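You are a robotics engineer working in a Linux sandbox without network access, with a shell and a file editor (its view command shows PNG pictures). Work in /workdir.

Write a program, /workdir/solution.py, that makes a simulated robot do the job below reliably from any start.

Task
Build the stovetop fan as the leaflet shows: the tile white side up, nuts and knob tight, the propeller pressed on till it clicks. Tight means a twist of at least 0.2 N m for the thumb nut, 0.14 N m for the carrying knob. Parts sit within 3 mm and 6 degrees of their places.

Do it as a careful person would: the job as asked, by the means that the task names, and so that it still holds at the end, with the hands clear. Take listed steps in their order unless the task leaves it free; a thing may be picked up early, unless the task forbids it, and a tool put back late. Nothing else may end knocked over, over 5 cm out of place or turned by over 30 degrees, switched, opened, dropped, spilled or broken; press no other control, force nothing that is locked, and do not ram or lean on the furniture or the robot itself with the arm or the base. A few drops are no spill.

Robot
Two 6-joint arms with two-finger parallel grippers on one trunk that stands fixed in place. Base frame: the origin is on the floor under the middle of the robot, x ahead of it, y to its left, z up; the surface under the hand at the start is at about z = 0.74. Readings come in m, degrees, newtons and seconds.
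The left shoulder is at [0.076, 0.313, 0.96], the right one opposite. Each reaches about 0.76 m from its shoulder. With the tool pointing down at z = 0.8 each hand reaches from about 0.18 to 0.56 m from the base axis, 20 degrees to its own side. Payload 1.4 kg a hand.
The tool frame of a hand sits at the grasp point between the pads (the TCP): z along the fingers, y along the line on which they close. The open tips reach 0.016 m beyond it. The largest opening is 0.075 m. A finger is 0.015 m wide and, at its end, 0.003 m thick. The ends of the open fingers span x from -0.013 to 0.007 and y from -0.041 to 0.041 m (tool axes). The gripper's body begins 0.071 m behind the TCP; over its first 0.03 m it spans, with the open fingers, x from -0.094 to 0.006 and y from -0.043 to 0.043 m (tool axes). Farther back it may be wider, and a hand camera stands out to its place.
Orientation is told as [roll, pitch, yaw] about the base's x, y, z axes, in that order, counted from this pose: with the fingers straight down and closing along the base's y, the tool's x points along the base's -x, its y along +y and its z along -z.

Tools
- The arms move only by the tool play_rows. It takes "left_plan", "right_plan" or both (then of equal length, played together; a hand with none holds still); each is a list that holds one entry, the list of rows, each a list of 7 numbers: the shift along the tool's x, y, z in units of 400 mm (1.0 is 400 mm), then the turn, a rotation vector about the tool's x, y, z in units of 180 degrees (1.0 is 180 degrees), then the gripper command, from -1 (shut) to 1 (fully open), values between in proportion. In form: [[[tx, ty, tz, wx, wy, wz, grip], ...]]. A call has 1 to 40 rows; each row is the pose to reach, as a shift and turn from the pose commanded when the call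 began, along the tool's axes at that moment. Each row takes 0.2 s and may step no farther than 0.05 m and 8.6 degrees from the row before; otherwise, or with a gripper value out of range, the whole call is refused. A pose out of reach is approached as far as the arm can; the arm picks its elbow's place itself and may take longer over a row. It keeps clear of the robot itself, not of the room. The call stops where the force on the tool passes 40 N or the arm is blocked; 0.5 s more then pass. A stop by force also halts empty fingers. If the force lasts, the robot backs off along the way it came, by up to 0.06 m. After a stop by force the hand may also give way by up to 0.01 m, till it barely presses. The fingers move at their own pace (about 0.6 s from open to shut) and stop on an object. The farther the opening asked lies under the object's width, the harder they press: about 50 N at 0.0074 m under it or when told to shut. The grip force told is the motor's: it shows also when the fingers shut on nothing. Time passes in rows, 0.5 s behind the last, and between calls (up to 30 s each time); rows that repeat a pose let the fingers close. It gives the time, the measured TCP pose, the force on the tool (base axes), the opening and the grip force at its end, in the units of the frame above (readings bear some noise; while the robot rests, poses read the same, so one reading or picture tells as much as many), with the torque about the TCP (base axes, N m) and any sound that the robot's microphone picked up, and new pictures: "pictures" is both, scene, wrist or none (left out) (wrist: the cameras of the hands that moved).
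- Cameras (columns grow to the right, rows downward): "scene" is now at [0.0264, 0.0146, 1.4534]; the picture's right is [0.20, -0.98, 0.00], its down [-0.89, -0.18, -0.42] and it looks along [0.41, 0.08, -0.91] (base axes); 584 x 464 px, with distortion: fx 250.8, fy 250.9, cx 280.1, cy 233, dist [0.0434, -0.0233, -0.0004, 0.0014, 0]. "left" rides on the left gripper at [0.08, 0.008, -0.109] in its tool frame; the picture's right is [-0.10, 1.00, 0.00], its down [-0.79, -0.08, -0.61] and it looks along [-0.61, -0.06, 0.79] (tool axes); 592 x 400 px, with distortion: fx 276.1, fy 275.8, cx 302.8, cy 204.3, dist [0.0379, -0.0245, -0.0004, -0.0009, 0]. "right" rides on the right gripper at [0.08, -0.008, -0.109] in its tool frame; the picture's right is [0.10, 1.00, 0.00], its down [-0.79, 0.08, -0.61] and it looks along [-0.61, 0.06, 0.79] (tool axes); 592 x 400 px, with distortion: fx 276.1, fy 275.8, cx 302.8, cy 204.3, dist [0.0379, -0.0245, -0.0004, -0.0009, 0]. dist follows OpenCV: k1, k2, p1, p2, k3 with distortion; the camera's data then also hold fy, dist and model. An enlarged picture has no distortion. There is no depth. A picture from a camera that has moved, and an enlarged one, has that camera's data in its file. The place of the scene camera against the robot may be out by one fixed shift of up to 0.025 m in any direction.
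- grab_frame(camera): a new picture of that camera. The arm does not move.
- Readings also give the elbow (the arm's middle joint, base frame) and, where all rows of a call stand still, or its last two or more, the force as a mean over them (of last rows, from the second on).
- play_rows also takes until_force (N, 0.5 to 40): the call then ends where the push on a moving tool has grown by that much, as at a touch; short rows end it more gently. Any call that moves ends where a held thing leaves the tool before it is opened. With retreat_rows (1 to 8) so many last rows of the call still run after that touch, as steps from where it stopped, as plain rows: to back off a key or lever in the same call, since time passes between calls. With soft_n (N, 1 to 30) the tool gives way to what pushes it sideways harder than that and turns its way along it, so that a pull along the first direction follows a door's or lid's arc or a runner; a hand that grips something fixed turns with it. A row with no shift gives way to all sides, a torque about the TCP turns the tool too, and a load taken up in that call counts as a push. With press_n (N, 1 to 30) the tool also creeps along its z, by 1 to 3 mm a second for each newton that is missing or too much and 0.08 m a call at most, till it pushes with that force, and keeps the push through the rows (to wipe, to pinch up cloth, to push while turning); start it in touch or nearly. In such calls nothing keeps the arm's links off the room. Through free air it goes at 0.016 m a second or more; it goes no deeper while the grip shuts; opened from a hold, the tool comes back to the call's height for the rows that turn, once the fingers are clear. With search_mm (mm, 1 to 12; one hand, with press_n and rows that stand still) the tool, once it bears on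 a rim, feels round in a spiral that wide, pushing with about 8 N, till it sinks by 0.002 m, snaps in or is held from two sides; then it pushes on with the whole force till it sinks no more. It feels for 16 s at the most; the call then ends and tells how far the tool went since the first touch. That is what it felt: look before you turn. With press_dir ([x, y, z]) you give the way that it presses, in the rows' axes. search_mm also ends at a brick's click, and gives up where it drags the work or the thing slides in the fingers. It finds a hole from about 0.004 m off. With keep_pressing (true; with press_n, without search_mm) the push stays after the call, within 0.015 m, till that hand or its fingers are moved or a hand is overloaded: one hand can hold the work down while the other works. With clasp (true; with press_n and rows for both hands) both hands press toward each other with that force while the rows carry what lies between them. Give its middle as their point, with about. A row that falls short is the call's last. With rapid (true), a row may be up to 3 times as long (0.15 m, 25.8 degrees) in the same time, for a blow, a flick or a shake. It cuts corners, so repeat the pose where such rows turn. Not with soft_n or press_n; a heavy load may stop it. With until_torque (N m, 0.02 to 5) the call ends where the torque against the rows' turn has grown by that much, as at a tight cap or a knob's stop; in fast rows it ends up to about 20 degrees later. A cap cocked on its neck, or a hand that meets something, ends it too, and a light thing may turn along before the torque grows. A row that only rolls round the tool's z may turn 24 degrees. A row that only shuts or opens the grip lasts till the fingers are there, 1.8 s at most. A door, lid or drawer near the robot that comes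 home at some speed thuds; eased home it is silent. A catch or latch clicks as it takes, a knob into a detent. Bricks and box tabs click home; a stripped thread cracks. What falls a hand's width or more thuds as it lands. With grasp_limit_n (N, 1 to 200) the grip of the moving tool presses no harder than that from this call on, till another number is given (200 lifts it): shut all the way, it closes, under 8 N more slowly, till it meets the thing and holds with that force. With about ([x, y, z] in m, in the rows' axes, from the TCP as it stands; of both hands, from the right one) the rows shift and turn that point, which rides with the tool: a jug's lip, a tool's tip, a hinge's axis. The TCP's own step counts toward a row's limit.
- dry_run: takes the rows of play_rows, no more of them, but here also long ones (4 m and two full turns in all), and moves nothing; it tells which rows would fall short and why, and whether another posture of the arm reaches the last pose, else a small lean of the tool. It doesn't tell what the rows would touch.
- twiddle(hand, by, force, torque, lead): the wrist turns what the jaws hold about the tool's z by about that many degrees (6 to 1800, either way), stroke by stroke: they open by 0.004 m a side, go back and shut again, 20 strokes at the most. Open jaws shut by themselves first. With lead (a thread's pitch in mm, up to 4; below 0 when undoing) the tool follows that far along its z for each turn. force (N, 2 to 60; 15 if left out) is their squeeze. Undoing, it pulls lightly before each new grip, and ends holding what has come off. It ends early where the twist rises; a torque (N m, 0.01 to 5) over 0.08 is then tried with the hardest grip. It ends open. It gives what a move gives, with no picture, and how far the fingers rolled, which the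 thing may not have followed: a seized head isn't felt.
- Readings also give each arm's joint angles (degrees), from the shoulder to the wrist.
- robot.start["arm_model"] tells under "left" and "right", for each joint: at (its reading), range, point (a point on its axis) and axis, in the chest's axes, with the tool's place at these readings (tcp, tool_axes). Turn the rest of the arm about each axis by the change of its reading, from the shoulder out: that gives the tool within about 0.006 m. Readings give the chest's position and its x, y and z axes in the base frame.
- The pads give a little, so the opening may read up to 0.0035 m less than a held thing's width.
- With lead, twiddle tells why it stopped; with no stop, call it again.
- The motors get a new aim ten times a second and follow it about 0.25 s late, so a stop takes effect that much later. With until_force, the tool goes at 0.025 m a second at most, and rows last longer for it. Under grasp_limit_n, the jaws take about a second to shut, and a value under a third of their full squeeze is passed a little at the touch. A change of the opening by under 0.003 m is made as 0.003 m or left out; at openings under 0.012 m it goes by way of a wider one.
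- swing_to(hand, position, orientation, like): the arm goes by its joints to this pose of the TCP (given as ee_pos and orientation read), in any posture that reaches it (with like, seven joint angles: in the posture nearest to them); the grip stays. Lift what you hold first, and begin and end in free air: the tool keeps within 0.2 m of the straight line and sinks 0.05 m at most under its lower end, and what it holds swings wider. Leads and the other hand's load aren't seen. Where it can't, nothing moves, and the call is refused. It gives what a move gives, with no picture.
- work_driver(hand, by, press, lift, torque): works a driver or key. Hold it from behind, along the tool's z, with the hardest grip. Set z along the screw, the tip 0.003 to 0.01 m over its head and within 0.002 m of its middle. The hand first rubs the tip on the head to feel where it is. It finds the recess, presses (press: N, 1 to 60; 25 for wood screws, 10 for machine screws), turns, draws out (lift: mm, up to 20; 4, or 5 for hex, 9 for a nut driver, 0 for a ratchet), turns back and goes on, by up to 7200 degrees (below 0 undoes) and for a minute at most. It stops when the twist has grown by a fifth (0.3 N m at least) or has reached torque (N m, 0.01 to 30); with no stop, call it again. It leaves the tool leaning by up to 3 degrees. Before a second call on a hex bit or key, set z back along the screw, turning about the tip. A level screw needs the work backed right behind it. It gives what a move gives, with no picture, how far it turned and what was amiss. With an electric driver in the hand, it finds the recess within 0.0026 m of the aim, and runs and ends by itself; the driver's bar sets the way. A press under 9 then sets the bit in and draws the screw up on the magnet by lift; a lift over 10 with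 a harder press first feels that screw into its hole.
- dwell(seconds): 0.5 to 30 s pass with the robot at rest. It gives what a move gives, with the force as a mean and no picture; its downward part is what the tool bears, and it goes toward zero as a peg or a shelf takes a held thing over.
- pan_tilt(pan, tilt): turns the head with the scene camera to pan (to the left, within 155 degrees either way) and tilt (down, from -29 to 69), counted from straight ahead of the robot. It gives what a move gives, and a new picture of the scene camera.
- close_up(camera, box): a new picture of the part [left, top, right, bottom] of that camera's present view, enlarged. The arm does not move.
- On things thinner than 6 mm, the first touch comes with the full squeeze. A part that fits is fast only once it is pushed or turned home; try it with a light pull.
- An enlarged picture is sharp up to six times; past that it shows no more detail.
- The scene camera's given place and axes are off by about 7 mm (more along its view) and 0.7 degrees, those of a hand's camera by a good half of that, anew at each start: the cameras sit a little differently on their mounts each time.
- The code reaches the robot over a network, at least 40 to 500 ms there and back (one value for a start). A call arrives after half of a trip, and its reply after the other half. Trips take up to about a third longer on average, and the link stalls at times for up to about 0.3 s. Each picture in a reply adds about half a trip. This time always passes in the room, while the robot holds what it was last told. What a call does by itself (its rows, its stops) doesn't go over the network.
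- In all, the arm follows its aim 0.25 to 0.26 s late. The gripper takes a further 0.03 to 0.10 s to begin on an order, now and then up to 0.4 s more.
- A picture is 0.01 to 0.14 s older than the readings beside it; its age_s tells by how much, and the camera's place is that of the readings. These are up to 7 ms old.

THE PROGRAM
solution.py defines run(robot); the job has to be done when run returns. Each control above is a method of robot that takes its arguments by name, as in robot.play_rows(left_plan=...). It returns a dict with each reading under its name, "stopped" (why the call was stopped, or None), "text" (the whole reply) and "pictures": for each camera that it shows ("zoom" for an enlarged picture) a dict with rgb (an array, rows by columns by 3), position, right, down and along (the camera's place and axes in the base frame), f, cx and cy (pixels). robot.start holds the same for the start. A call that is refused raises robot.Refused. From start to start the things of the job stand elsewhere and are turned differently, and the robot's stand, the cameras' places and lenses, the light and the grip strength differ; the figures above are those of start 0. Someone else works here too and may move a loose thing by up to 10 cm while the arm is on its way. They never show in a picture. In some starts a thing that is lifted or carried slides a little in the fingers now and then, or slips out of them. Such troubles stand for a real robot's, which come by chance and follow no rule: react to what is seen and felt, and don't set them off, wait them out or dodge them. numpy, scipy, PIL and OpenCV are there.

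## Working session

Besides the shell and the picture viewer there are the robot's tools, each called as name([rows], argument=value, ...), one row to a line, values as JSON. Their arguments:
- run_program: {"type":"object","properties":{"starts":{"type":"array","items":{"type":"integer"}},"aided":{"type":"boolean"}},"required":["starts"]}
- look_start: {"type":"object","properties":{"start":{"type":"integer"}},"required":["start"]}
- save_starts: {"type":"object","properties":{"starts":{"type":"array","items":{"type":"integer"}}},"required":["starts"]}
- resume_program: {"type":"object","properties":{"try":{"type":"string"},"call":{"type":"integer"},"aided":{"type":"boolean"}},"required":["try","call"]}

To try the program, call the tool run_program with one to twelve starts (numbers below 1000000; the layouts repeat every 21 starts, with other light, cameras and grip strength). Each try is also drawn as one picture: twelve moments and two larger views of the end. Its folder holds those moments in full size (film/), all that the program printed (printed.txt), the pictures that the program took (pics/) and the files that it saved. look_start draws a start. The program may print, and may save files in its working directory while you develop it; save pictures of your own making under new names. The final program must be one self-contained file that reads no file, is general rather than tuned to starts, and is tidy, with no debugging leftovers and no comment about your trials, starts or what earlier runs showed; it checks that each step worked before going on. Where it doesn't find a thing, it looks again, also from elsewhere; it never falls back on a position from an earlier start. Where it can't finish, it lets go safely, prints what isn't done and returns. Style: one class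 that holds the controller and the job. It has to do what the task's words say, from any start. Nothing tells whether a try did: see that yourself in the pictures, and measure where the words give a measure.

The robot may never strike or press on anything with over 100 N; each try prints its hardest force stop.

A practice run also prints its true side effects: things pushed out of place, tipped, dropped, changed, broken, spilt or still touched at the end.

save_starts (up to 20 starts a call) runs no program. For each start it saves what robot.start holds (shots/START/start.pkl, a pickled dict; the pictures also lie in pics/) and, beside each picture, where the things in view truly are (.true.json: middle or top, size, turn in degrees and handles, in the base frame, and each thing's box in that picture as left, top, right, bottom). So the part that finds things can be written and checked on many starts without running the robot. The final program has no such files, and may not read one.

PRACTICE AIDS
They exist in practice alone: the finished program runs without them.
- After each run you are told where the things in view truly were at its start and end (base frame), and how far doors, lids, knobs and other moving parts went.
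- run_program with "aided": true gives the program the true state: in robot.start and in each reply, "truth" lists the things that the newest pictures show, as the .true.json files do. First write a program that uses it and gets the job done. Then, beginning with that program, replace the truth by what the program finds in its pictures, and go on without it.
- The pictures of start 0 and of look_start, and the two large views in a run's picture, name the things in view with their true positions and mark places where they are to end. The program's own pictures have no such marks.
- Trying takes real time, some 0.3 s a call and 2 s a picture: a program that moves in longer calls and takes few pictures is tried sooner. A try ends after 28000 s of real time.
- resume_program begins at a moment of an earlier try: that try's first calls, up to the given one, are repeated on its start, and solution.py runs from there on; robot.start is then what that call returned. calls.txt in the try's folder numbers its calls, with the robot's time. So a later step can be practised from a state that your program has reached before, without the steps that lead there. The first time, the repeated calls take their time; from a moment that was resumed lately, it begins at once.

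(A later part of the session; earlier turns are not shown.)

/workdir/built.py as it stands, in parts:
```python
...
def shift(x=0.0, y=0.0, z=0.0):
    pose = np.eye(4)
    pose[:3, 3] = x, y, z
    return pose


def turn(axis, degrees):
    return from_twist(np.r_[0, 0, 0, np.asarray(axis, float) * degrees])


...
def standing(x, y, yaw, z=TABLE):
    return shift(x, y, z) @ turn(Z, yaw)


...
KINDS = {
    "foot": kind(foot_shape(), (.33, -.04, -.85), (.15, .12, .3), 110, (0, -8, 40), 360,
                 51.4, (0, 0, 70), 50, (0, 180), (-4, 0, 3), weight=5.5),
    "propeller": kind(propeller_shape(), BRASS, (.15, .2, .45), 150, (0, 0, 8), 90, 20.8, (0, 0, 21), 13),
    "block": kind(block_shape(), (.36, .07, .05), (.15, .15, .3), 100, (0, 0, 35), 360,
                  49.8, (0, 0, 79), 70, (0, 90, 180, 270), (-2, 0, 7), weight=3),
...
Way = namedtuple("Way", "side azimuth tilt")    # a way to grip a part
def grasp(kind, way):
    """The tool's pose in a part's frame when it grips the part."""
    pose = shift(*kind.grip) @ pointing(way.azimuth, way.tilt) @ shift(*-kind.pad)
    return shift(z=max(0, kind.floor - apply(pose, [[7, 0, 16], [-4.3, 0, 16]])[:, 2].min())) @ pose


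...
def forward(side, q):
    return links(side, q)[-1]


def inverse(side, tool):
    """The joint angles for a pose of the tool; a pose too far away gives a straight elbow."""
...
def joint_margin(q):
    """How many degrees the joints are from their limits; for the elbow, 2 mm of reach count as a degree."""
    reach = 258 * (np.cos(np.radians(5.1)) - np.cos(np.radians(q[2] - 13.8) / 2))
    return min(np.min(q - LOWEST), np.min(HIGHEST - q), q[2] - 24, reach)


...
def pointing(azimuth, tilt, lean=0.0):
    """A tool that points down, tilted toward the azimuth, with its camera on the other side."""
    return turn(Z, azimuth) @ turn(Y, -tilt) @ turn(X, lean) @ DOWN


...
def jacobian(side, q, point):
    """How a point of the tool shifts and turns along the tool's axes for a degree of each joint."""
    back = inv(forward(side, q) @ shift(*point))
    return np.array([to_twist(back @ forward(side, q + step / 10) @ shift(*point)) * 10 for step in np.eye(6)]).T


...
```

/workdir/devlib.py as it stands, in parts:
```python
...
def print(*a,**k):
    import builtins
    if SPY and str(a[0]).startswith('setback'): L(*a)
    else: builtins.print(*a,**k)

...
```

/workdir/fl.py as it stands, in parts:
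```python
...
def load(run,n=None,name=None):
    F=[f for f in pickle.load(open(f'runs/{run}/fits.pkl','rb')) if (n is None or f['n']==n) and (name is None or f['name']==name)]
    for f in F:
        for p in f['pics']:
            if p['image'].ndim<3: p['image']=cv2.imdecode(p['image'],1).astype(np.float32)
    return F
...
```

```bash
cd /workdir && awk '/STEP 8 /,/STEP 9 /' runs/072_start13/log.txt | grep -E "WATCH|MEASURE|setback|PICK|REVIEW|EXAM|TIGHT|RUN_D|TRUE" | cut -c1-250; grep TRUE runs/072_start13/log.txt | tail -2 | cut -c1-400
```

```text
[888 1276s] PICK nut ('right', 330, 30) [ 361.36 -439.24]
[907 1306s] WATCH nut [ 2.13 -0.78 32.29] tilt [-0.6  0. ] yaw 179.4 q 0.82 fan [350.   18.5 740.6] [-0.2  0.4]
[910 1310s] WATCH nut [ 1.61 -0.72  8.14] tilt [-0.3  0. ] yaw 179.3 q 0.83 fan [349.5  18.6 740.4] [-0.1  0.3]
[913 1313s] WATCH nut [0.12 1.06 4.45] tilt [-0.2 -0.9] yaw -177.8 q 0.83 fan [349.6  18.7 740.2] [-0.2  0.3]
[916 1315s] WATCH nut [ 1.23 -0.94 -5.82] tilt [ 1.  -0.4] yaw -177.8 q 0.84 fan [348.5  19.  740.3] [-0.1  0.3]
[918 1315s] WATCH nut [ 1.36 -0.94  1.27] tilt [ 1.2 -0.5] yaw -177.8 q 0.83 fan [348.4  19.1 740.2] [-0.2  0.3]
[927 1328s] MEASURE nut [ 0.24 -0.03  0.27 -1.46  0.06  2.85]
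[947 1430s] RUN_DOWN right 14 (11,) 0 T [0.08 0.05 0.1  0.04 0.07 0.1  0.07 0.07 0.07 0.07 0.04] fan [346.51  19.93] -44.0 hand [  2.57  13.23 -17.82  -0.11]
[962 1518s] RUN_DOWN right 14 (11,) 0 T [0.07 0.06 0.04 0.07 0.08 0.09 0.09 0.09 0.03 0.06 0.11] fan [346.42  20.48] -44.1 hand [  3.28  15.25 -17.25   0.44]
[975 1590s] RUN_DOWN right 14 (9,) 0 T [0.02 0.06 0.08 0.04 0.07 0.11 0.05 0.06 0.08] fan [345.79  20.2 ] -44.7 hand [  2.82  13.08 -17.06  -0.07]
[991 1604s] setback: the fingers do not hold the nut
[1008 1615s] REVIEW nut
[1015 1633s] MEASURE nut [-0.5   1.48  3.18  1.54 -0.16  3.9 ]
[1040 1669s] TIGHTEN right 13 (0.43,) 0.08 T [0.05 0.08 0.07 0.04 0.05 0.08 0.03] fan [345.06  18.25] -45.5 hand [-0.17  0.31 -0.09  1.93]
[1062 1688s] TIGHTEN right 13 (0.43,) 0.08 T [0.07 0.02 0.08 0.06 0.06 0.06 0.1 ] fan [346.01  17.96] -45.9 hand [-0.11  0.11 -0.19  1.73]
[1084 1708s] TIGHTEN right 13 (0.43,) 0.06 T [0.06 0.07 0.04 0.06 0.02 0.06 0.07] fan [345.96  17.76] -45.9 hand [1.08 0.6  0.45 1.07]
[1110 1731s] TIGHTEN right 13 (0.43,) 0.08 T [0.04 0.04 0.09 0.08 0.03 0.04 0.08] fan [344.28  18.16] -45.8 hand [-3.15  0.53 -0.09  1.78]
[1136 1754s] TIGHTEN right 13 (0.43,) 0.07 T [0.06 0.08 0.04 0.07 0.07 0.07 0.05] fan [344.58  17.42] -46.3 hand [-3.15  0.02 -0.19  0.97]
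[1162 1777s] TIGHTEN right 13 (0.43,) 0.08 T [0.04 0.05 0.05 0.03 0.05 0.08 0.07] fan [345.63  15.95] -46.9 hand [-0.26  0.84 -1.01  3.84]
[1187 1798s] TIGHTEN right 13 (0.43,) 0.09 T [0.09 0.07 0.1  0.04 0.06 0.07 0.04] fan [346.26  16.4 ] -46.7 hand [-0.74 -0.2   0.98  2.35]
[1214 1821s] TIGHTEN right 13 (0.43,) 0.09 T [0.02 0.09 0.08 0.09 0.06 0.05 0.07 0.06] fan [345.29  17.41] -46.5 hand [-3.33  0.13  0.41  7.34]
[1241 1845s] TIGHTEN right 13 (0.43,) 0.08 T [0.09 0.06 0.07 0.08 0.04 0.08 0.05 0.09] fan [344.87  16.85] -46.7 hand [-3.48  0.18  0.26  6.83]
[1260 1862s] TIGHTEN right 13 (0.43,) 0.08 T [0.06 0.04 0.05 0.02 0.05 0.08 0.08] fan [345.71  15.84] -47.2 hand [-1.96  0.5  -0.05  0.67]
[1282 1882s] TIGHTEN right 13 (0.43,) 0.07 T [0.04 0.07 0.05 0.07 0.03 0.07 0.07] fan [345.71  14.93] -47.6 hand [-1.32  0.84 -0.5   1.75]
[1301 1900s] TIGHTEN right 13 (0.43,) 0.1 T [0.1  0.1  0.07 0.08 0.03 0.06 0.1 ] fan [345.67  15.78] -47.4 hand [-2.26  0.37  0.36  0.44]
[1328 1923s] TIGHTEN right 13 (0.43,) 0.08 T [0.06 0.07 0.04 0.06 0.1  0.05 0.04 0.05] fan [345.16  15.21] -47.5 hand [-1.04  0.78  0.11  6.96]
[1354 1946s] TIGHTEN right 13 (0.43,) 0.1 T [0.04 0.1  0.11 0.05 0.06 0.06 0.06] fan [345.07  15.87] -47.5 hand [-3.6   0.72  0.11  0.62]
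[1377 1966s] TIGHTEN right 13 (0.43,) 0.08 T [0.06 0.04 0.06 0.07 0.05 0.07 0.08 0.08] fan [346.82  14.57] -47.9 hand [ 0.31 -0.12  1.65  5.12]
[1403 1989s] TIGHTEN right 13 (0.43,) 0.09 T [0.1  0.07 0.08 0.04 0.1  0.06 0.02] fan [346.32  14.89] -48.0 hand [-2.99 -0.49  0.45  0.53]
[1429 2011s] TIGHTEN right 13 (0.43,) 0.09 T [0.05 0.1  0.06 0.04 0.08 0.1  0.08 0.08] fan [347.61  13.13] -48.5 hand [ 1.01 -0.27  2.19  6.25]
[1456 2036s] TIGHTEN right 13 (0.43,) 0.09 T [0.09 0.08 0.04 0.04 0.04 0.06 0.04 0.08] fan [346.56  13.62] -48.6 hand [-2.1   0.09  0.    7.49]
[1457 2038s] setback: the nut does not get tight
[1474 2048s] REVIEW nut
[1481 2066s] MEASURE nut [-0.92  0.96  0.14  1.4   1.22 -1.21]
[1509 2103s] TIGHTEN right 13 (0.43,) 0.07 T [0.01 0.06 0.05 0.08 0.02 0.06 0.08] fan [346.03  13.41] -48.9 hand [1.77 0.59 0.03 0.39]
[1528 2120s] TIGHTEN right 13 (0.43,) 0.07 T [0.04 0.07 0.06 0.06 0.09 0.04 0.03] fan [345.56  14.59] -48.4 hand [ 0.18 -0.18  2.    2.19]
[1554 2143s] TIGHTEN right 13 (0.43,) 0.07 T [0.05 0.06 0.03 0.08 0.06 0.07 0.04] fan [345.32  13.78] -48.7 hand [ 0.23  0.83 -0.33  3.83]
[1576 2163s] TIGHTEN right 13 (0.43,) 0.08 T [0.06 0.08 0.08 0.06 0.05 0.08 0.07] fan [346.3   14.19] -48.7 hand [0.7  0.   0.8  2.66]
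[1602 2185s] TIGHTEN right 13 (0.43,) 0.07 T [0.09 0.03 0.09 0.05 0.09 0.06 0.05] fan [345.65  14.2 ] -48.7 hand [ 0.05  0.69 -1.18  0.93]
[1621 2203s] TIGHTEN right 13 (0.43,) 0.08 T [0.02 0.07 0.07 0.08 0.08 0.06 0.06] fan [345.5   14.84] -48.5 hand [-1.24  0.76  0.06  1.79]
[1647 2226s] TIGHTEN right 13 (0.43,) 0.09 T [0.   0.09 0.09 0.02 0.08 0.06 0.06] fan [345.57  14.86] -48.5 hand [-0.95  0.72 -0.46  0.5 ]
[1666 2243s] TIGHTEN right 13 (0.43,) 0.07 T [0.04 0.04 0.06 0.06 0.08 0.04 0.05] fan [346.02  15.03] -48.4 hand [0.18 0.08 0.7  0.76]
[1692 2266s] TIGHTEN right 13 (0.43,) 0.06 T [0.04 0.07 0.05 0.05 0.08 0.05 0.06] fan [345.16  14.86] -48.5 hand [ 0.17  1.18 -0.46  2.25]
[1714 2285s] TIGHTEN right 13 (0.43,) 0.08 T [0.06 0.09 0.06 0.05 0.07 0.05 0.05] fan [346.02  15.62] -48.1 hand [ 0.38 -0.    1.04  2.78]
[1740 2307s] TIGHTEN right 13 (0.43,) 0.08 T [0.09 0.06 0.03 0.07 0.06 0.04 0.11] fan [345.87  15.03] -48.2 hand [ 1.31  0.67 -0.79  2.55]
[1759 2325s] TIGHTEN right 13 (0.43,) 0.08 T [0.06 0.07 0.07 0.07 0.04 0.08 0.08] fan [345.95  15.98] -48.0 hand [ 0.16  0.23 -0.26  3.52]
[1781 2344s] TIGHTEN right 13 (0.43,) 0.06 T [0.05 0.01 0.06 0.06 0.04 0.06 0.06] fan [346.59  15.96] -48.0 hand [1.63 0.02 0.25 1.73]
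[1800 2362s] TIGHTEN right 13 (0.43,) 0.06 T [0.08 0.04 0.06 0.04 0.05 0.04 0.06] fan [346.02  16.15] -47.9 hand [1.19 0.31 0.97 3.41]
[1819 2379s] TIGHTEN right 13 (0.43,) 0.08 T [0.06 0.02 0.01 0.07 0.06 0.08 0.09] fan [346.43  16.06] -48.0 hand [ 1.2  -0.38  0.9   4.52]
[1838 2396s] TIGHTEN right 13 (0.43,) 0.08 T [0.07 0.08 0.08 0.08 0.06 0.08 0.03] fan [345.68  15.92] -48.1 hand [-0.39  0.17  0.26  2.1 ]
[1869 2423s] TIGHTEN right 13 (0.43,) 0.46 T [0.04 0.1  0.06 0.11 0.17 0.26 0.38 0.35 0.37 0.41 0.45 0.47] fan [345.69  15.66] -48.3 hand [ 0.81  0.87 -0.71 -0.42]
[1877 2439s] MEASURE nut [-0.95  0.52  0.61  1.33  1.28 -0.27]
[1878 2439s] TRUE the second thumb nut [0.327, 0.003, 0.791] -48.0 therm 1,-58,15 y120 t0 | tile -1,-0,79 y90 t0 | block -0,-4,134 y-1 t0 | space 61,-0,79 y7 t0 | space -60,-0,79 y58 t0 | nut 60,0,98 y-124 t0 | nut -60,-0,98 y-109 t0
[2334 3136s] TRUE the propeller [0.34, 0.002, 0.791] 3.0 therm -0,-60,15 y119 t0 | tile -0,-0,79 y89 t0 | block -1,-4,134 y1 t0 | motor -1,-49,138 y1 t92 | space 60,-1,79 y8 t0 | space -61,-0,79 y59 t0 | nut 60,-1,98 y-126 t0 | nut -60,-0,99 y124 t0 | knob -1,-0,191 y-131 t0 | prope 0,-73,138 y-180 t92
[2338 3147s] TRUE end [0.34, 0.002, 0.791] 3.0 therm -0,-60,15 y119 t0 | tile -0,-0,79 y89 t0 | block -1,-4,134 y1 t0 | motor -1,-49,138 y1 t92 | space 60,-1,79 y8 t0 | space -61,-0,79 y59 t0 | nut 60,-1,98 y-126 t0 | nut -60,-0,99 y124 t0 | knob -1,-0,191 y-131 t0 | prope 0,-73,138 y-180 t92
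```

```bash
cd /workdir && awk '/STEP 11 /,0' runs/072_start31/log.txt | grep -E "WATCH|MEASURE|setback|PICK|REVIEW|EXAM|SQUE|BRACE" | cut -c1-62 | sed 's/WATCH propeller//; s/^\[[0-9]* [0-9]*s\]//' | tr -s ' ' | tr '\n' '|' | cut -c1-3800
```

```text
 PICK propeller ('right', 30, 45) [655.19 -95.12]| PICK propeller ('right', 285, -10) [ 542.65 -119.| [-3.41 -0.35 36.91] tilt [-1.2 -0| [ 2.8 -2.42 21.34] tilt [-0.4 0| [ 0.71 -0.73 20.05] tilt [ 0.5 -0| [-1.13 -1.87 17.56] tilt [1.6 0.2| [ 0.52 -0.38 15.48] tilt [2.7 0.4| [-3.23 -2.1 12.54] tilt [3.9 0.5| [-0.01 4.59 11.76] tilt [ 1.4 -0| [-6.25 -1.97 13.79] tilt [ 1.3 -0| [-1.8 0.89 13.37] tilt [ 1. -0| [-1.55 -0.47 13.82] tilt [ 1.1 -0| [ 0.22 0.28 13.99] tilt [ 0.7 -0| [ 1.97 -0.75 13.1 ] tilt [1. 0.6| [ 1.19 -0.16 14.52] tilt [0.3 0.1| [-0.12 -1.44 14.96] tilt [0.3 0.4| [ 0.7 -0.53 14.85] tilt [0.6 0.4| [ 1.61 -0.83 14.69] tilt [1. 0.5| [ 1.22 1.52 13.9 ] tilt [ 0.7 -0| [-0.05 -0.19 14.37] tilt [0.8 0.2| [ 0.08 -0.61 13.32] tilt [1.6 0.2| [ 1.35 -0.12 11.92] tilt [2.4 0.7| [-2.12 -0.73 13.42] tilt [0.9 0.1| [ 0.93 0.63 14.29] tilt [0.8 0.2| [ 2.32 1.76 14.12] tilt [0.7 0.1| [-3.74 -3.34 15.16] tilt [0.9 0.5| [ 2.47 2.36 14.09] tilt [ 0.4 -0| [ 1.52 1.4 14.32] tilt [0.5 0.1| [ 0.62 0.28 14.55] tilt [0.7 0.2| [-1.84 -1.84 13.85] tilt [1.4 0.6| [ 0.76 1.06 13.34] tilt [0.9 0. | [-0.87 -0.91 14.37] tilt [0.9 0.4| [-0.7 -0.88 14.45] tilt [0.9 0.4| [-0.7 -0.73 14.44] tilt [0.8 0.4| [-0.64 -0.56 14.46] tilt [0.8 0.4| [ 3.26 2.12 13.39] tilt [1.1 0. | [ 0.98 0.79 13.72] tilt [0.9 0. | [-0.99 -0.66 13.92] tilt [1. 0.2| [-0.06 0.03 13.84] tilt [1. 0.1| [ 0.6 0.48 11.92] tilt [1.8 0.5| [ 3.91 2.6 11.88] tilt [1.5 0.3| [-1.02 0.36 12.35] tilt [0.9 0.3| [ 0.74 0.72 13.84] tilt [0.6 0. | [-0.96 -0.72 14.14] tilt [0.6 0.2| [-0.03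 -0.09 14.08] tilt [0.6 0.1| [ 0.92 -0.08 13.31] tilt [1.3 0.4| [ 0.5 0.23 13.21] tilt [1.1 0.3| [ 1.04 0.55 11.83] tilt [1.7 0.6| [ 1.73 2.15 12.37] tilt [0.8 0.2| [-2.6 -1.56 14.24] tilt [0.5 0.3| [ 1.92 1.7 13.63] tilt [0.6 0. | [ 0.35 0.31 14. ] tilt [0.6 0.1| [-1.18 -1.07 12.53] tilt [1.5 0.6| setback: the propeller does not go on its shaft| EXAMINE propeller| PICK propeller ('right', 270, -10) [ 494.54 -120.| [-0.4 -0.67 36.7 ] tilt [-1. 0| [-3.65 -2.83 20.49] tilt [0.2 0. | [-1.97 -1.38 20.12] tilt [ 0.2 -0| [ 0.58 0.51 19.38] tilt [ 1.6 -0| [-0.82 0.19 16.89] tilt [ 2.7 -0| [ 3.09 2.84 13.38] tilt [ 4. -0| [-1.95 3.58 13.55] tilt [ 1.3 -0| [-3.09 2.15 14.31] tilt [ 1.6 -0| [-0.46 1.46 14.84] tilt [1.3 0.5| [-0.47 1.54 14.81] tilt [1.3 0.5| [ 0.88 0.72 15.13] tilt [1.1 0.8| [-0.82 0.62 15.41] tilt [1. 0.9| [ 1.58 0.76 14.29] tilt [2. 0.9| [ 0.61 0.49 14.58] tilt [1.5 1.1| [ 0.79 0.25 12.49] tilt [2.2 1. | [ 1.77 0.51 10.91] tilt [2.7 1. | [-0.31 1.16 11.89] tilt [1.2 1.1| [-0.3 0.01 14.49] tilt [1.2 1.2| [ 2.21 0.51 13.17] tilt [2.1 1. | [-0.55 0.74 13.08] tilt [1.2 0.9| [ 0.21 0.35 14.69] tilt [1.1 1.1| [ 3.75 0.39 13.5 ] tilt [1.6 1.2| [-2.04 -0.84 13.83] tilt [1. 1.3| [ 0.86 -0.43 13.85] tilt [1.4 1.3| [ 0.54 -0.32 13.96] tilt [1.3 1.3| [ 1.89 -0.3 12.76] tilt [2. 1.3| [-0.06 -0.11 13.64] tilt [1. 1.2| [ 2.55 0.16 12.76] tilt [1.8 1.2| [-3.63 -1.81 14.26] tilt [1.5 1.5| [ 1.5 -0.16 14.75] tilt [1.2 1.4| [ 0.79 -0.24 14.98] tilt [0.8 1.3| [ 1.06 0.23 13.73] tilt [1.2 1.2| [ 0.97 0.22 13.69] tilt [1.2 1.2| [ 0.29 0.54 13.65] tilt [0.8 1.1| [ 1.19 0.15 12.88] tilt [1.6 1.2| [-0.12 0.43 12.89] tilt [1.1 1.1| [ 2.11 0.59 11.98] tilt [1.8 1.3| [ 0.21 0.05 12.32] tilt [1.7 1.3| [ 1.62 0.21 11.99] tilt [2.1 1.3| [-1.56 0.03 12.94] tilt [1.2 1.2| [-0.04 -0.01 14.31] tilt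 [1. 1.3| [ 1.25 -0.24 14.1 ] tilt [1.6 1.4| [ 0.35 -0.1 14.18] tilt [1.3 1.3| [ 0.66 -0.08 13.01] tilt [1.9 1.2| [ 0.22 -0.63 11.96] tilt [2.8 1.4| [-0.62 -0.65 9.9 ] tilt [3.7 1.4| [0.35 0.1 7.05] tilt [4. 1.2] y| [ 0.51 -0.24 3.84] tilt [4.1 1.7| [ 0.54 -0.43 3.08] tilt [3.9 1.9| BRACE| SQUEEZE 4 None [ 1.1 -2.7 -0.4] [ 0.1 2.1 -0.1] | SQUEEZE 8 None [-0.9 -3.9 0.1] [0.1 6.3 0.4] [-1| SQUEEZE 12 None [-0.2 -6.5 -1.2] [-1.7 9.7 0.4]| SQUEEZE 16 N
```

```bash
cd /workdir && for d in runs/07[12]_start*; do echo -n "${d:5} "; grep -E "TRUE (the (first thumb|second thumb|knob|motor|propeller)|end)" $d/log.txt | python3 -c "
import sys,re
for l in sys.stdin:
    print('['+' '.join(f'{a[0]}{x[:1] if x[0]==chr(45) and a==\"nut\" else \"\"}:{z}/{y}' for a,x,z,y in sorted(re.findall(r'(nut|knob) (-?\d+),-?\d+,(\d+) y(-?\d+)',l)) if int(z)>60)+']',end=' ')
print()"; done; awk '/STEP 8 /,/STEP 9 /' runs/072_start13/log.txt | sed -n '/MEASURE nut \[ 0.24/,/setback/p' | grep -v "  fit" | cut -c1-200 | head -24
```

```text
071_start0 [n-:98/85] [n-:98/85 n:98/32] [k:190/-149 n-:98/85 n:98/33] [k:190/-149 n-:98/85 n:98/33] [k:190/-149 n-:98/85 n:98/33] [k:190/-149 n-:98/85 n:98/33] 
071_start1 [n-:98/-170] [n-:98/-170] [n-:98/-170] 
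071_start10 [] 
071_start11 [n-:98/-173] [n-:98/-172 n:98/149] [k:190/-26 n-:98/-172 n:98/149] [k:190/-26 n-:98/-172 n:98/149] [k:190/-26 n-:98/-173 n:98/149] [k:190/-26 n-:98/-173 n:98/149] 
071_start2 [n-:98/-84] [n-:98/-84 n:98/99] [k:190/-112 n-:98/-83 n:98/99] [k:190/-111 n-:98/-83 n:98/100] [k:190/-112 n-:98/-83 n:98/99] [k:190/-112 n-:98/-83 n:98/99] 
071_start3 [n-:98/-17] [n-:98/-17 n:98/7] [k:191/-137 n-:98/-17 n:98/7] [k:191/-137 n-:98/-17 n:98/7] [k:191/-137 n-:98/-17 n:98/6] [k:191/-137 n-:98/-17 n:98/6] 
071_start4 [n-:98/-158] [n-:98/-157 n:98/-139] [k:190/-133 n-:98/-157 n:98/-138] [k:190/-133 n-:98/-157 n:98/-138] [k:190/-133 n-:98/-157 n:98/-139] [k:190/-133 n-:98/-157 n:98/-139] 
071_start5 [n-:98/-9 n-:112/8] [n-:98/-9] 
071_start6 [n-:98/156] [n-:98/156 n:98/-166] [k:190/-135 n-:98/157 n:98/-165] [k:190/-135 n-:98/157 n:98/-165] [k:190/-135 n-:98/154] [k:190/-135 n-:98/154] 
071_start7 [n-:110/-81] [] 
071_start8 [n-:98/-40] [n-:98/-40 n:98/133] [k:190/30 n-:98/-39 n:98/134] [k:190/30 n-:98/-39 n:98/134] [k:190/29 n-:98/-39 n:98/134] [k:190/29 n-:98/-39 n:98/134] 
071_start9 [n-:98/86] [n-:98/87 n:98/-30] [k:190/156 n-:98/86 n:98/-30] [k:190/156 n-:98/87 n:98/-30] [k:190/156 n-:98/86 n:98/-30] [k:190/156 n-:98/86 n:98/-30] 
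072_start12 [] 
072_start13 [n-:98/-110] [n-:98/-109 n:98/-124] [k:190/-132 n-:98/-108 n:98/-124] [k:190/-132 n-:98/-108 n:98/-124] [k:191/-131 n-:99/124 n:98/-126] [k:191/-131 n-:99/124 n:98/-126] 
072_start14 [n-:98/121] [n-:98/122 n:98/9] [k:190/-160 n-:98/122 n:98/9] [k:190/-160 n-:98/122 n:98/9] [k:190/-160 n-:98/122 n:98/9] [k:190/-160 n-:98/122 n:98/9] 
072_start15 
072_start16 [n-:98/146] [n-:98/146 n:98/-140] [k:190/-91 n-:98/147 n:98/-139] [k:190/-91 n-:98/147 n:98/-139] [k:190/-91 n-:98/146] [k:190/-91 n-:98/146] 
072_start17 [n-:98/-2] [n-:98/-1 n:98/145] [k:190/105 n-:98/-1 n:98/145] [k:190/105 n-:98/-1 n:98/145] [k:190/105 n-:98/-1 n:98/144] [k:190/105 n-:98/-1 n:98/144] 
072_start18 [] 
072_start19 [n-:98/150] [n-:98/150 n:98/-34] [k:190/-39 n-:98/150 n:98/-34] [k:190/-39 n-:98/150 n:98/-34] [k:190/-39 n-:98/150 n:98/-34] [k:190/-39 n-:98/150 n:98/-34] 
072_start20 [] 
072_start22 [n-:98/-165] [n-:98/-165 n:98/-174] [k:190/-23 n-:98/-165 n:98/-174] [k:190/-23 n-:98/-165 n:98/-174] [k:190/-23 n-:98/-165 n:98/-174] [k:190/-23 n-:98/-165 n:98/-174] 
072_start26 [n-:98/-85] [n-:98/-85 n:98/94] [k:190/-7 n-:98/-85 n:98/94] [k:190/-7 n-:98/-84 n:98/94] [k:190/-6 n-:98/-84 n:98/95] [k:190/-6 n-:98/-84 n:98/95] 
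072_start31 [n-:98/-159] [n-:98/-158 n:98/50] [k:190/-116 n-:98/-158 n:98/51] [k:190/-116 n-:98/-158 n:98/51] [k:190/-116 n-:98/-157 n:98/51] [k:190/-116 n-:98/-157 n:98/51] 
[927 1328s] MEASURE nut [ 0.24 -0.03  0.27 -1.46  0.06  2.85]
[929 1340s]     mv r  d [ -4.   32.6 -44.2  41.5   1.4 104.8] err [-0.15 -0.16  0.39 -0.28 -0.48  0.13] mm [-0.5 -0.  -0.2] F [0.9 1.4 0.2] sag [-0.   0.5  0.1  0.2  0.2 -0.1]
[932 1343s]     mv r  d [ 0.2  1.6  2.5 -3.9  0.2 -0.2] err [-0.08 -1.24 -1.47  1.78 -0.25 -0.12] mm [ 2.1  1.7 15.2] F [ 1.7 -0.4  8.3] sag [-0.   0.5  0.1  0.2  0.2 -0.1]
[947 1430s] RUN_DOWN right 14 (11,) 0 T [0.08 0.05 0.1  0.04 0.07 0.1  0.07 0.07 0.07 0.07 0.04] fan [346.51  19.93] -44.0 hand [  2.57  13.23 -17.82  -0.11]
[962 1518s] RUN_DOWN right 14 (11,) 0 T [0.07 0.06 0.04 0.07 0.08 0.09 0.09 0.09 0.03 0.06 0.11] fan [346.42  20.48] -44.1 hand [  3.28  15.25 -17.25   0.44]
[975 1590s] RUN_DOWN right 14 (9,) 0 T [0.02 0.06 0.08 0.04 0.07 0.11 0.05 0.06 0.08] fan [345.79  20.2 ] -44.7 hand [  2.82  13.08 -17.06  -0.07]
[978 1595s]     mv r  d [  2.1  11.  -15.1   7.9   0.7 -61.4] err [ 0.28 -1.74 -0.96 -1.21 -2.27  1.01] mm [ 4.9 15.4 16.9] F [0.9 2.4 4.4] sag [-0.   0.5  0.1  0.2  0.2 -0.1]
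[981 1597s]     mv r  d [ 0.   0.   3.5 -0.4  4.1 -0.6] err [ 0.08 -1.6  -0.9  -1.82 -3.13  0.6 ] mm [ 6.  17.2 15.7] F [0.7 2.1 5.9] sag [-0.   0.5  0.1  0.2  0.2 -0.1]
[984 1599s]     mv r  d [-0.6  0.   3.8 -0.6  2.1  1. ] err [ 0.38 -1.12 -1.93 -0.99 -2.11  0.48] mm [ 7.3 17.1 16.5] F [4.2 3.9 6.7] sag [-0.   0.5  0.1  0.2  0.2 -0.1]
[987 1601s]     mv r  d [ 0.   0.   3.6 -0.6  3.1  0. ] err [ 0.09 -1.27 -1.51 -1.32 -3.05  0.14] mm [ 6.6 17.1 16.4] F [0.8 2.2 5. ] sag [-0.   0.5  0.1  0.2  0.2 -0.1]
[990 1603s]     mv r  d [ 0.   0.   3.6 -0.5  3.3  1.3] err [ 0.04 -1.34 -1.43 -1.45 -2.91  0.52] mm [ 7.3 17.  16.7] F [3.  2.6 7. ] sag [-0.   0.5  0.1  0.2  0.2 -0.1]
[991 1604s] setback: the fingers do not hold the nut
```

```bash
cd /workdir && for r in 072_start13 072_start14 072_start16 072_start19; do echo == $r; awk '/STEP 11 /,0' runs/$r/log.txt | grep -E "mv" | head -4 | tail -3| cut -c1-170;  awk '/STEP 11 /,0' runs/$r/log.txt | grep -E "SQUE|play_rows" | cut -c1-120 | awk 'NR%2==0 || /snap/'; awk '/STEP 7 /,/STEP 8 /' runs/$r/log.txt | grep TIGHTEN | tail -2 | cut -c1-200; done
```

```text
== 072_start13
[2116 2925s]     mv r  d [ -0.3   0.6  10.5 -10.9  -1.1  -0. ] err [ 0.2  -0.23 -0.   -0.02  0.57  0.14] mm [0.2 0.2 1.7] F [-0.2  1.6  0.1] sag [-0.2  0.2  0.3 -0.1 -0.4
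[2119 2927s]     mv r  d [ 0.   0.   0.5 -0.3  0.  -0.7] err [ 0.06  0.06 -0.06 -0.18  0.11  0.24] mm [0.5 1.  0. ] F [ 1.1 -0.1  0.1] sag [-0.2  0.2  0.3 -0.1 -0.4 -0. ]
[2123 2938s]     mv r  d [ -1.8   2.7  -4.5   8.1 -18.1 -54.2] err [-0.1  -0.2   0.45 -0.9   0.13  1.98] mm [ 0.5  0.3 -0.4] F [-2.   0.1 -0.4] sag [-0.2  0.2  0.3 -0.1 -
[2313 3092s] SQUEEZE 8 None [-1.5 -1.9 -0.7] [0.3 6.  1.4] [-25.6  -1.2 113.6]
[2315 3098s] SQUEEZE 16 None [-0.5 -9.3 -0.4] [-1.9 12.8  0.8] [-24.9  -0.5 110.9]
[2317 3103s] SQUEEZE 24 None [ -1.9 -13.1   0. ] [-1.9 19.3  0.5] [-24.2   0.2 109. ]
[2318 3105s] ODD play_rows {'heard': 'snap'}
[2318 3105s] SQUEEZE 28 snap [  0.7 -21.6  -0.6] [-2.7 23.1  0.6] [-23.5   1.3 107.1]
[2320 3110s] SQUEEZE 0 None [-0.2  1.   1.2] [ 1.6 -2.1  0.9] [-26.7  -1.7 115.1]
[857 1246s] TIGHTEN right 14 (0.43,) 0.09 T [0.08 0.09 0.02 0.06 0.08 0.08 0.07 0.06] fan [350.15  19.71] -43.7 hand [ 1.35  0.62 -1.16 -0.93]
[880 1267s] TIGHTEN right 14 (0.43,) 0.4 T [0.05 0.08 0.08 0.06 0.1  0.15 0.3  0.38 0.36 0.41 0.39] fan [349.55  20.39] -43.8 hand [ 1.64  0.25 -0.28 -1.75]
== 072_start14
[1348 2177s]     mv r  d [ -0.3   1.7   9.7 -10.5  -1.2  -1.1] err [ 0.01  0.03 -0.53  0.06  0.63  0.66] mm [2.4 1.  2.5] F [ 0.2  0.2 -1.6] sag [ 0.2  0.2 -0.   0.5 -0.3
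[1351 2179s]     mv r  d [ 0.   0.   0.3  0.5 -1.1 -0.8] err [-0.09 -0.1  -0.15 -0.01  0.53  0.54] mm [ 1.9 -0.5  1.5] F [-0.6 -0.8 -1. ] sag [ 0.2  0.2 -0.   0.5 -0.3 -0
[1354 2181s]     mv r  d [ 0.   0.   0.3  0.  -0.5 -0.4] err [ 0.09 -0.07  0.23 -0.05  0.57  0.45] mm [-0.  -1.1 -0.6] F [-0.1  0.2 -0.3] sag [ 0.2  0.2 -0.   0.5 -0.3 -0
[1545 2362s] SQUEEZE 8 None [ 0.3 -5.1  0.6] [-0.6  6.7  0.1] [-18.5   3.4 111.5]
[1547 2367s] SQUEEZE 16 None [-0.1 -8.3 -0.9] [-2.  12.3  0.9] [-18.4   4.7 107.9]
[1549 2372s] SQUEEZE 24 None [  0.1 -13.1  -0.9] [-1.7 19.4 -0.4] [-18.3   6.3 105.8]
[1550 2375s] ODD play_rows {'heard': 'snap'}
[1550 2375s] SQUEEZE 28 snap [ -0.5 -19.5  -0.7] [-1.7 22.9 -0.2] [-17.8   7.4 103.5]
[1552 2380s] SQUEEZE 0 None [ 0.2 -1.3  2.5] [-0.5 -0.6  0. ] [-19.3   1.1 112.4]
[633 1006s] TIGHTEN right 15 (0.43,) 0.08 T [0.04 0.04 0.07 0.08 0.01 0.09 0.03 0.07 0.09] fan [343.51  19.83] -44.8 hand [1.45 1.65 1.65 7.74]
[652 1025s] TIGHTEN right 15 (0.43,) 0.45 T [0.12 0.2  0.27 0.28 0.18 0.37 0.36 0.39 0.45 0.45] fan [343.27  19.48] -44.7 hand [ -0.59   0.21   1.71 -29.91]
== 072_start16
[1192 2163s]     mv r  d [ -0.2   0.5   9.6 -11.3  -0.5  -0.5] err [ 0.02 -0.07 -0.92  0.65 -0.1   0.07] mm [0.8 1.7 4.7] F [ 0.9  0.2 -0.5] sag [ 0.1  0.4  0.3  0.2 -0.1
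[1195 2166s]     mv r  d [ 0.   0.   1.  -0.7  0.   0.6] err [-0.1  -0.13 -0.85  0.45 -0.13 -0.03] mm [1.9 1.4 4.9] F [1.3 1.2 0. ] sag [ 0.1  0.4  0.3  0.2 -0.1 -0. ]
[1198 2168s]     mv r  d [ 0.   0.   1.  -0.5  0.   0. ] err [ 0.05  0.06 -0.73  0.35 -0.01  0.  ] mm [1.  1.8 2.9] F [0.7 0.7 0.2] sag [ 0.1  0.4  0.3  0.2 -0.1 -0. ]
[1382 2368s] SQUEEZE 8 None [ 0.9 -3.5 -0.9] [-0.4  5.7 -0.2] [-17.7   0.3 107. ]
[1384 2373s] SQUEEZE 16 None [ 0.4 -8.7 -1.9] [-0.1 12.7 -0.9] [-17.3   1.4 104.2]
[1386 2379s] SQUEEZE 24 None [  2.  -15.8  -1.7] [-0.3 18.7 -0.4] [-16.3   0.5 102.2]
[1387 2381s] ODD play_rows {'heard': 'snap'}
[1387 2381s] SQUEEZE 28 snap [  2.5 -19.1  -2.2] [-1.2 22.6  0.2] [-16.4   0.6 100.4]
[1389 2387s] SQUEEZE 0 None [ 1.5  2.3 -0.6] [ 0.3 -1.2  0.9] [-18.2   1.  108. ]
[725 1187s] TIGHTEN right 15 (0.43,) 0.1 T [0.07 0.08 0.1  0.07 0.11 0.07 0.09 0.09 0.1 ] fan [348.34  20.89] -43.2 hand [ 1.05  1.33 -1.41  6.59]
[748 1211s] TIGHTEN right 15 (0.43,) 0.45 T [0.08 0.09 0.16 0.25 0.28 0.31 0.36 0.37 0.39 0.43 0.46] fan [348.55  21.05] -43.2 hand [  0.1    0.32  -0.6  -25.48]
== 072_start19
[1109 2198s]     mv r  d [ -0.2   1.4   9.3 -10.2  -0.2  -0.3] err [-0.01 -0.32  0.3  -0.27 -0.13 -0.11] mm [-0.2  0.1  1. ] F [-0.2 -0.1 -1.2] sag [-0.1  0.2  0.4 -0.4 -
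[1114 2211s]     mv r  d [ -2.    3.2  -5.4   9.3 -19.6 -59.7] err [-0.37  0.27 -0.42 -0.15  0.77  1.3 ] mm [ 4.3 -1.8 -0. ] F [ 1.8  1.  -0.4] sag [-0.1  0.2  0.4 -0.4 -
[1117 2216s]     mv r  d [  0.   -0.4 -10.8  11.2   0.    0. ] err [-0.14  0.4   0.16  0.37 -0.1  -0.16] mm [-0.9 -2.  -3.7] F [-1.9 -1.6 -1.8] sag [-0.2  0.2  0.4 -0.3 -
[1347 2452s] SQUEEZE 8 None [ 1.3 -3.6 -0.8] [-1.2  5.8  1. ] [-22.2   0.6 109.1]
[1349 2458s] SQUEEZE 16 None [ 1.4 -7.9 -1.9] [-0.7 11.7 -0.4] [-21.8   1.1 106.1]
[1351 2463s] SQUEEZE 24 None [  2.  -14.3  -0.9] [-0.4 17.4 -0.6] [-21.6   0.7 103. ]
[1352 2466s] ODD play_rows {'heard': 'snap'}
[1352 2466s] SQUEEZE 28 snap [  0.3 -17.2  -1.3] [ 0.7 21.8  0.4] [-21.7   0.6 101.3]
[1354 2472s] SQUEEZE 0 None [ 1.1  2.4 -1.2] [ 0.  -1.8  0.7] [-22.8   0.8 111.2]
[602 1110s] TIGHTEN right 15 (0.43,) 0.1 T [0.07 0.09 0.05 0.07 0.1  0.1  0.05 0.09 0.11] fan [343.61  22.44] -45.2 hand [-0.14  0.68  0.43  1.81]
[621 1132s] TIGHTEN right 15 (0.43,) 0.45 T [0.13 0.25 0.33 0.4  0.39 0.43 0.47] fan [343.63  22.46] -44.9 hand [  0.16  -0.53  -0.59 -48.06]
```

```bash
cd /workdir && cat runs/072_start13/printed.txt | cut -c1-300 | tail -30; ls runs/072_start13 runs/072_start13/film; python3 - <<'E'
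import json,glob
print(sorted(glob.glob('/workdir/runs/072_start13/pics/*'))[-6:])
E
```

```text
DONE
runs/072_start13:
calls.txt
film
film.png
fits
fits.pkl
kd.pkl
log.txt
mv.pkl
pics
printed.txt
s0.pkl
s1.pkl
s10.pkl
s11.pkl
s2.pkl
s3.pkl
s4.pkl
s5.pkl
s6.pkl
s7.pkl
s8.pkl
s9.pkl
solution.py

runs/072_start13/film:
00_0s.png
01_80s.png
02_172s.png
03_442s.png
04_708s.png
05_972s.png
06_1278s.png
07_1762s.png
08_2283s.png
09_2717s.png
10_3069s.png
11_3147s.png
['/workdir/runs/072_start13/pics/984_zoom.json', '/workdir/runs/072_start13/pics/984_zoom.png', '/workdir/runs/072_start13/pics/986_zoom.json', '/workdir/runs/072_start13/pics/986_zoom.png', '/workdir/runs/072_start13/pics/987_zoom.json', '/workdir/runs/072_start13/pics/987_zoom.png']
```

```bash
cd /workdir && awk '/STEP 11 /,0' runs/072_start31/log.txt | grep -E "WATCH|mv r prop" | sed -n '44,84p' | sed 's/propeller//; s/^\[[0-9]* [0-9]*s\]//; s/ tilt.*//' | tr -s ' ' | paste - - | cut -c1-210; python3 - <<'E'
import pickle,numpy as np
exec(open('/workdir/built.py').read())
np.set_printoptions(precision=1,suppress=True,linewidth=200)
K=[k for k in pickle.load(open('/workdir/runs/072_start31/kd.pkl','rb')) if k[6]=='propeller'][40];print(K[3]);print((forward('right',K[3])[:3,:3]@jacobian('right',K[3],[0,0,32])[:3]))
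E
```

```text
 mv r d [ 0.6 0. 0. 0. 0. -3. ] err [-0.24 0.03 -0.28 0.68 -0.04 -0.52] mm [ 1.3 -1.1 0.2] F [-0.3 0.4 -0.9] sag [ 0.1 0. 0.5 0.5 0.3 -0.3]	 WATCH [ 1.35 -0.12 11.92]
 mv r d [-0.4 0. 0. -1.4 0. 8.8] err [-0.05 0.01 -0.1 0.49 0.04 -0.95] mm [ 0.5 -0.3 -0.3] F [-1.1 0.6 0.3] sag [ 0. 0. 0.5 0.7 0.4 -0.6]	 WATCH [-2.12 -0.73 13.42]
 mv r d [-0.2 0. 0. -0.4 0. -0.6] err [ 0.04 -0.09 0.14 -0.22 0.04 0.25] mm [-0.5 0.1 0.1] F [ 0.8 0.7 -0.8] sag [ 0. 0. 0.6 0.6 0.4 -0.5]	 WATCH [ 0.93 0.63 14.29]
 mv r d [0. 0. 0. 0.4 0. 0. ] err [ 0.09 0.03 -0.04 1.26 0.06 -0.16] mm [-2.6 -0. -1.6] F [ 0. -1.3 -0.7] sag [ 0.1 0. 0.6 1. 0.4 -0.6]	 WATCH [ 2.32 1.76 14.12]
 mv r d [ 0. 0. 0. 1.2 0. -0.3] err [ 0.03 0.11 -0.17 1.28 0.05 -0.86] mm [-1.3 -0.2 -1.4] F [-1.6 0.6 -1.6] sag [ 0.1 0.1 0.5 1.4 0.4 -0.9]	 WATCH [-3.74 -3.34 15.16]
 mv r d [ 0. 0. 0. -2.5 0. 2.4] err [-0.03 -0.2 0.04 -1.21 -0.02 0.39] mm [2.4 0.3 2.3] F [-0.1 0. 0.4] sag [ 0.1 -0. 0.5 1. 0.4 -0.7]	 WATCH [ 2.47 2.36 14.09]
 mv r d [ 0. 0. 0. 1.7 0. -1.8] err [ 0.02 0. -0.14 -0.86 0. 0.93] mm [1.9 0.5 1.4] F [-1.1 1.1 -0.2] sag [ 0.1 -0. 0.5 0.7 0.4 -0.4]	 WATCH [ 1.52 1.4 14.32]
 mv r d [ 0. 0. 0. 1. 0. -1.1] err [ 0.05 0.02 0.11 -1.07 0.09 1.04] mm [0.8 0.4 0.5] F [-0.5 0.9 -0.6] sag [ 0.1 -0. 0.5 0.4 0.4 -0.1]	 WATCH [ 0.62 0.28 14.55]
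 mv r d [ 0.7 0. 0. 0. 0.3 -2. ] err [-0.28 -0.05 0.14 0.79 -0.23 -0.37] mm [-1.6 -1.6 -0.7] F [-1.5 1.2 -0.7] sag [ 0.1 -0. 0.5 0.4 0.4 -0.1]	 WATCH [-1.84 -1.84 13.85]
 mv r d [-0.1 0. 0. -1.6 0. 3.1] err [-0.11 -0.09 -0.18 0.25 -0.07 -0.73] mm [ 1.5 -0.3 1.1] F [ 0.7 -0.8 -0.4] sag [ 0.1 -0. 0.4 0.5 0.4 -0.3]	 WATCH [ 0.76 1.06 13.34]
 mv r d [-0.2 0. 0. 0.7 0. -0.4] err [ 0.02 0.04 -0.2 1.12 0.02 -0.77] mm [-0.8 -0.1 -0.7] F [ 0.6 -0.4 0.1] sag [ 0.1 -0. 0.4 0.8 0.4 -0.6]	 WATCH [-0.87 -0.91 14.37]
 mv r d [ 0. 0. 0. -0.7 0. 0.8] err [ 0.04 -0.06 -0. 0.6 0.06 -0.74] mm [-0.6 -0. -0.4] F [ 0. -0.3 -0.2] sag [ 0.1 -0. 0.4 1. 0.4 -0.8]	 WATCH [-0.7 -0.88 14.45]
 mv r d [ 0. 0. 0. -0.7 0. 1. ] err [ 0.04 0.01 -0. 0.44 0.01 -0.74] mm [-0.5 0.1 -0.5] F [-0.6 -0.6 0.3] sag [ 0.1 -0. 0.4 1.2 0.4 -1.1]	 WATCH [-0.7 -0.73 14.44]
 mv r d [ 0. 0. 0. -0.5 0. 0.6] err [ 0.03 -0.01 -0.09 0.63 -0.03 -0.25] mm [-0.8 0.1 -0.3] F [ 0.6 -0.1 -0.2] sag [ 0.1 -0. 0.3 1.4 0.4 -1.2]	 WATCH [-0.64 -0.56 14.46]
 mv r d [ 0.6 0. 0. 0. 0. -3.7] err [-0.19 0.01 -0.05 -1.32 -0. 1.56] mm [ 2.6 -0.5 1.5] F [-0.6 0.2 -0.5] sag [ 0.1 -0. 0.3 1.4 0.4 -1.2]	 WATCH [ 3.26 2.12 13.39]
 mv r d [0. 0. 0. 1.2 0. 0.9] err [-0.06 -0.03 0.05 -0.74 0. 0.98] mm [ 0.9 -0.2 0.8] F [ 0.6 -2. 0.4] sag [ 0.1 -0.1 0.4 1.1 0.4 -0.8]	 WATCH [ 0.98 0.79 13.72]
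 mv r d [ 0. 0. 0. 0.6 0. -0.4] err [-0.05 0.01 -0.18 1.03 0.05 -0.45] mm [-0.6 -0.5 -0.7] F [-1.3 0.4 -0.9] sag [ 0.1 -0.1 0.3 1.5 0.4 -1. ]	 WATCH [-0.99 -0.66 13.92]
 mv r d [ 0. 0. 0. -0.4 0. 0. ] err [-0.06 0.04 0.03 -0.63 -0.01 0.5 ] mm [ 0.9 -0.1 0.4] F [-0.8 2. -0.4] sag [ 0.1 -0. 0.3 1.3 0.4 -0.8]	 WATCH [-0.06 0.03 13.84]
 mv r d [ 0.7 0. 0. 0. 0.3 -2.8] err [-0.19 -0.07 -0.13 0.42 -0.32 0.27] mm [-0.1 -0.7 1. ] F [-0.4 1. 0.3] sag [ 0.1 -0. 0.3 1.3 0.4 -0.8]	 WATCH [ 0.6 0.48 11.92]
 mv r d [ 0.7 0. 0. 0. 0.4 -1.9] err [-0.61 -0.06 0.27 -2.06 -0.39 1.71] mm [ 3.1 -2.3 2.4] F [ 0.7 -4.1 0. ] sag [ 0.1 -0. 0.3 1.3 0.4 -0.8]	 WATCH [ 3.91 2.6 11.88]
 mv r d [-0.3 0. 0. 1.1 0. 4. ] err [ 0.03 0.18 -0.26 0.49 0.06 -0.42] mm [ 0.5 0.1 -0.7] F [-0.2 0.6 -0.7] sag [ 0.1 0. 0.2 1.4 0.5 -1. ]	
[  9.6  18.8 140.9 -15.9   9.6 -63. ]
[[-4.2 -1.5 -5.8 -2.2  2.1 -0.8]
 [ 4.9 -0.3 -1.  -0.4 -0.9 -0.1]
 [-0.  -5.2 -3.7 -1.2 -2.7 -0.1]]
```

```bash
cd /workdir && cat > tmp/abeam.py <<'E'
exec(open('built.py').read())
np.set_printoptions(precision=0,suppress=True,linewidth=200)
seat=shift(0,-26.4-31.5,84+39.6+15)@turn(X,90);K=KINDS['propeller']
for x,y,yaw in [(345,20,5),(345,20,-5),(345,20,-10),(345,20,-15),(345,20,-25),(345,50,-5),(380,20,-5),(380,20,-15)]:
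    F=standing(x,y,yaw);o=[]
    best=max((joint_margin(inverse('right',F@seat@shift(z=10)@grasp(K,Way('right',az,-10)))),az) for az in range(0,360,15) if (F@seat@grasp(K,Way('right',az,-10)))[2,2]<-.16)
    q=inverse('right',F@seat@shift(z=10)@grasp(K,Way('right',best[1],-10)))
    for t in (80,70,60):
        ql=inverse('left',F@shift(0,18,138.6)@pointing(-90,t)@shift(*-KINDS['block'].pad));o.append(f'{t}:{ql} m{joint_margin(ql):.0f}')
    print((x,y,yaw),best[1],q,f'm{best[0]:.0f} |',*o)
E
python3 tmp/abeam.py; python3 - <<'E'
import pickle,numpy as np,glob
np.set_printoptions(precision=0,suppress=True,linewidth=200)
for d in sorted(glob.glob('/workdir/runs/07[12]_start*')):
    try:K=pickle.load(open(d+'/kd.pkl','rb'))
    except: continue
    P=[k for k in K if k[6]=='propeller']
    if P:
        Lf=[k for k in K if k[1]=='left' and k[0]<P[-1][0]]
        print(d[-11:],P[-3][3],Lf[-1][3],sum('WATCH prop' in l for l in open(d+'/log.txt')))
E
```

```text
(345, 20, 5) 105 [ 12.  18. 142. -25.  14. -59.] m8 | 80:[ 20.  21. 148. -56.  27. -20.] m21 70:[ 23.  12. 142. -27.  34. -33.] m28 60:[ 26.   9. 135.  -6.  42. -40.] m35
(345, 20, -5) 90 [ 14.  16. 151. -49.  21. -27.] m15 | 80:[ 18.  22. 138. -33.  17. -36.] m11 70:[ 21.  17. 131.  -5.  25. -50.] m19 60:[ 24.  15. 125.  10.  35. -55.] m29
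(345, 20, -10) 75 [ 14.  17. 153. -55.  23.  -8.] m17 | 80:[ 18.  24. 130. -11.  13. -52.] m7 70:[ 20.  20. 124.   9.  22. -62.] m16 60:[ 24.  18. 120.  20.  33. -64.] m27
(345, 20, -15) 75 [ 16.  16. 158. -65.  30.  -2.] m12 | 80:[ 18.  28. 118.  20.  10. -76.] m4 70:[ 20.  25. 116.  26.  21. -76.] m15 60:[ 23.  22. 113.  31.  31. -74.] m25
(345, 20, -25) 75 [ 22.  15. 167. -79.  46.   6.] m3 | 80:[  18.   46.   90.   80.   12. -126.] m-14 70:[  20.   36.   97.   60.   21. -104.] m8 60:[ 23.  31.  99.  54.  30. -94.] m18
(345, 50, -5) 90 [ 20.  19. 150. -56.  27. -21.] m20 | 80:[ 13.  20. 136. -14.  13. -51.] m7 70:[ 16.  16. 131.   7.  23. -61.] m17 60:[ 19.  13. 126.  18.  33. -63.] m27
(380, 20, -5) 105 [ 13.  20. 148. -52.  23. -39.] m17 | 80:[ 16.  26. 129. -24.  15. -41.] m9 70:[ 19.  23. 122.   2.  24. -54.] m18 60:[ 22.  21. 116.  16.  34. -59.] m28
(380, 20, -15) 75 [ 14.  20. 150. -59.  28.  -3.] m20 | 80:[ 16.  35. 105.  34.  10. -85.] m4 70:[ 18.  31. 105.  35.  20. -81.] m14 60:[ 21.  29. 103.  38.  31. -78.] m25
/071_start0 [ 10.  19. 138. -12.  13. -69.] [ 68.  -5. 129.  22. 113.  38.] 21
071_start11 [ 16.  20. 158. -64.  24. -71.] [ 70.  -5. 130.  24. 116.  35.] 23
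/071_start2 [ 12.  19. 150. -48.  15. -66.] [ 69.  -6. 132.  24. 115.  37.] 10
/071_start3 [ 11.  20. 137. -11.  12. -55.] [ 72.  -4. 131.  25. 117.  37.] 44
/071_start4 [ 13.  16. 152. -42.  19. -73.] [ 72.  -4. 131.  24. 119.  40.] 8
/071_start6 [ 13.  35. 101.  57.  18. -85.] [ 68.  -5. 131.  23. 114.  40.] 9
/071_start8 [ 12.  19. 143. -27.  16. -58.] [ 71.  -7. 131.  26. 118.  38.] 14
/071_start9 [ 11.  22. 131.   0.  12. -64.] [ 70.  -6. 132.  22. 115.  40.] 33
072_start13 [ 12.  23. 132.  -8.  10. -50.] [ 75. -10. 134.  29. 117.  41.] 26
072_start14 [ 14.  19. 134. -10.  12. -62.] [ 67.  -6. 130.  29. 115.  40.] 21
072_start16 [ 13.  19. 139. -21.  13. -52.] [ 75.  -8. 133.  29. 118.  40.] 19
072_start17 [ 13.  26. 154. -65.  16. -70.] [ 70.  -5. 131.  26. 115.  39.] 8
072_start19 [ 12.  18. 148. -40.  18. -65.] [ 70.  -5. 130.  20. 115.  37.] 33
072_start22 [ 13.  18. 150. -50.  17. -59.] [ 74. -10. 133.  26. 120.  39.] 12
072_start26 [ 14.  17. 149. -43.  16. -64.] [ 70.  -5. 132.  23. 117.  37.] 24
072_start31 [ 12.  21. 129.  11.  12. -72.] [ 69.  -3. 129.  27. 116.  39.] 100
```

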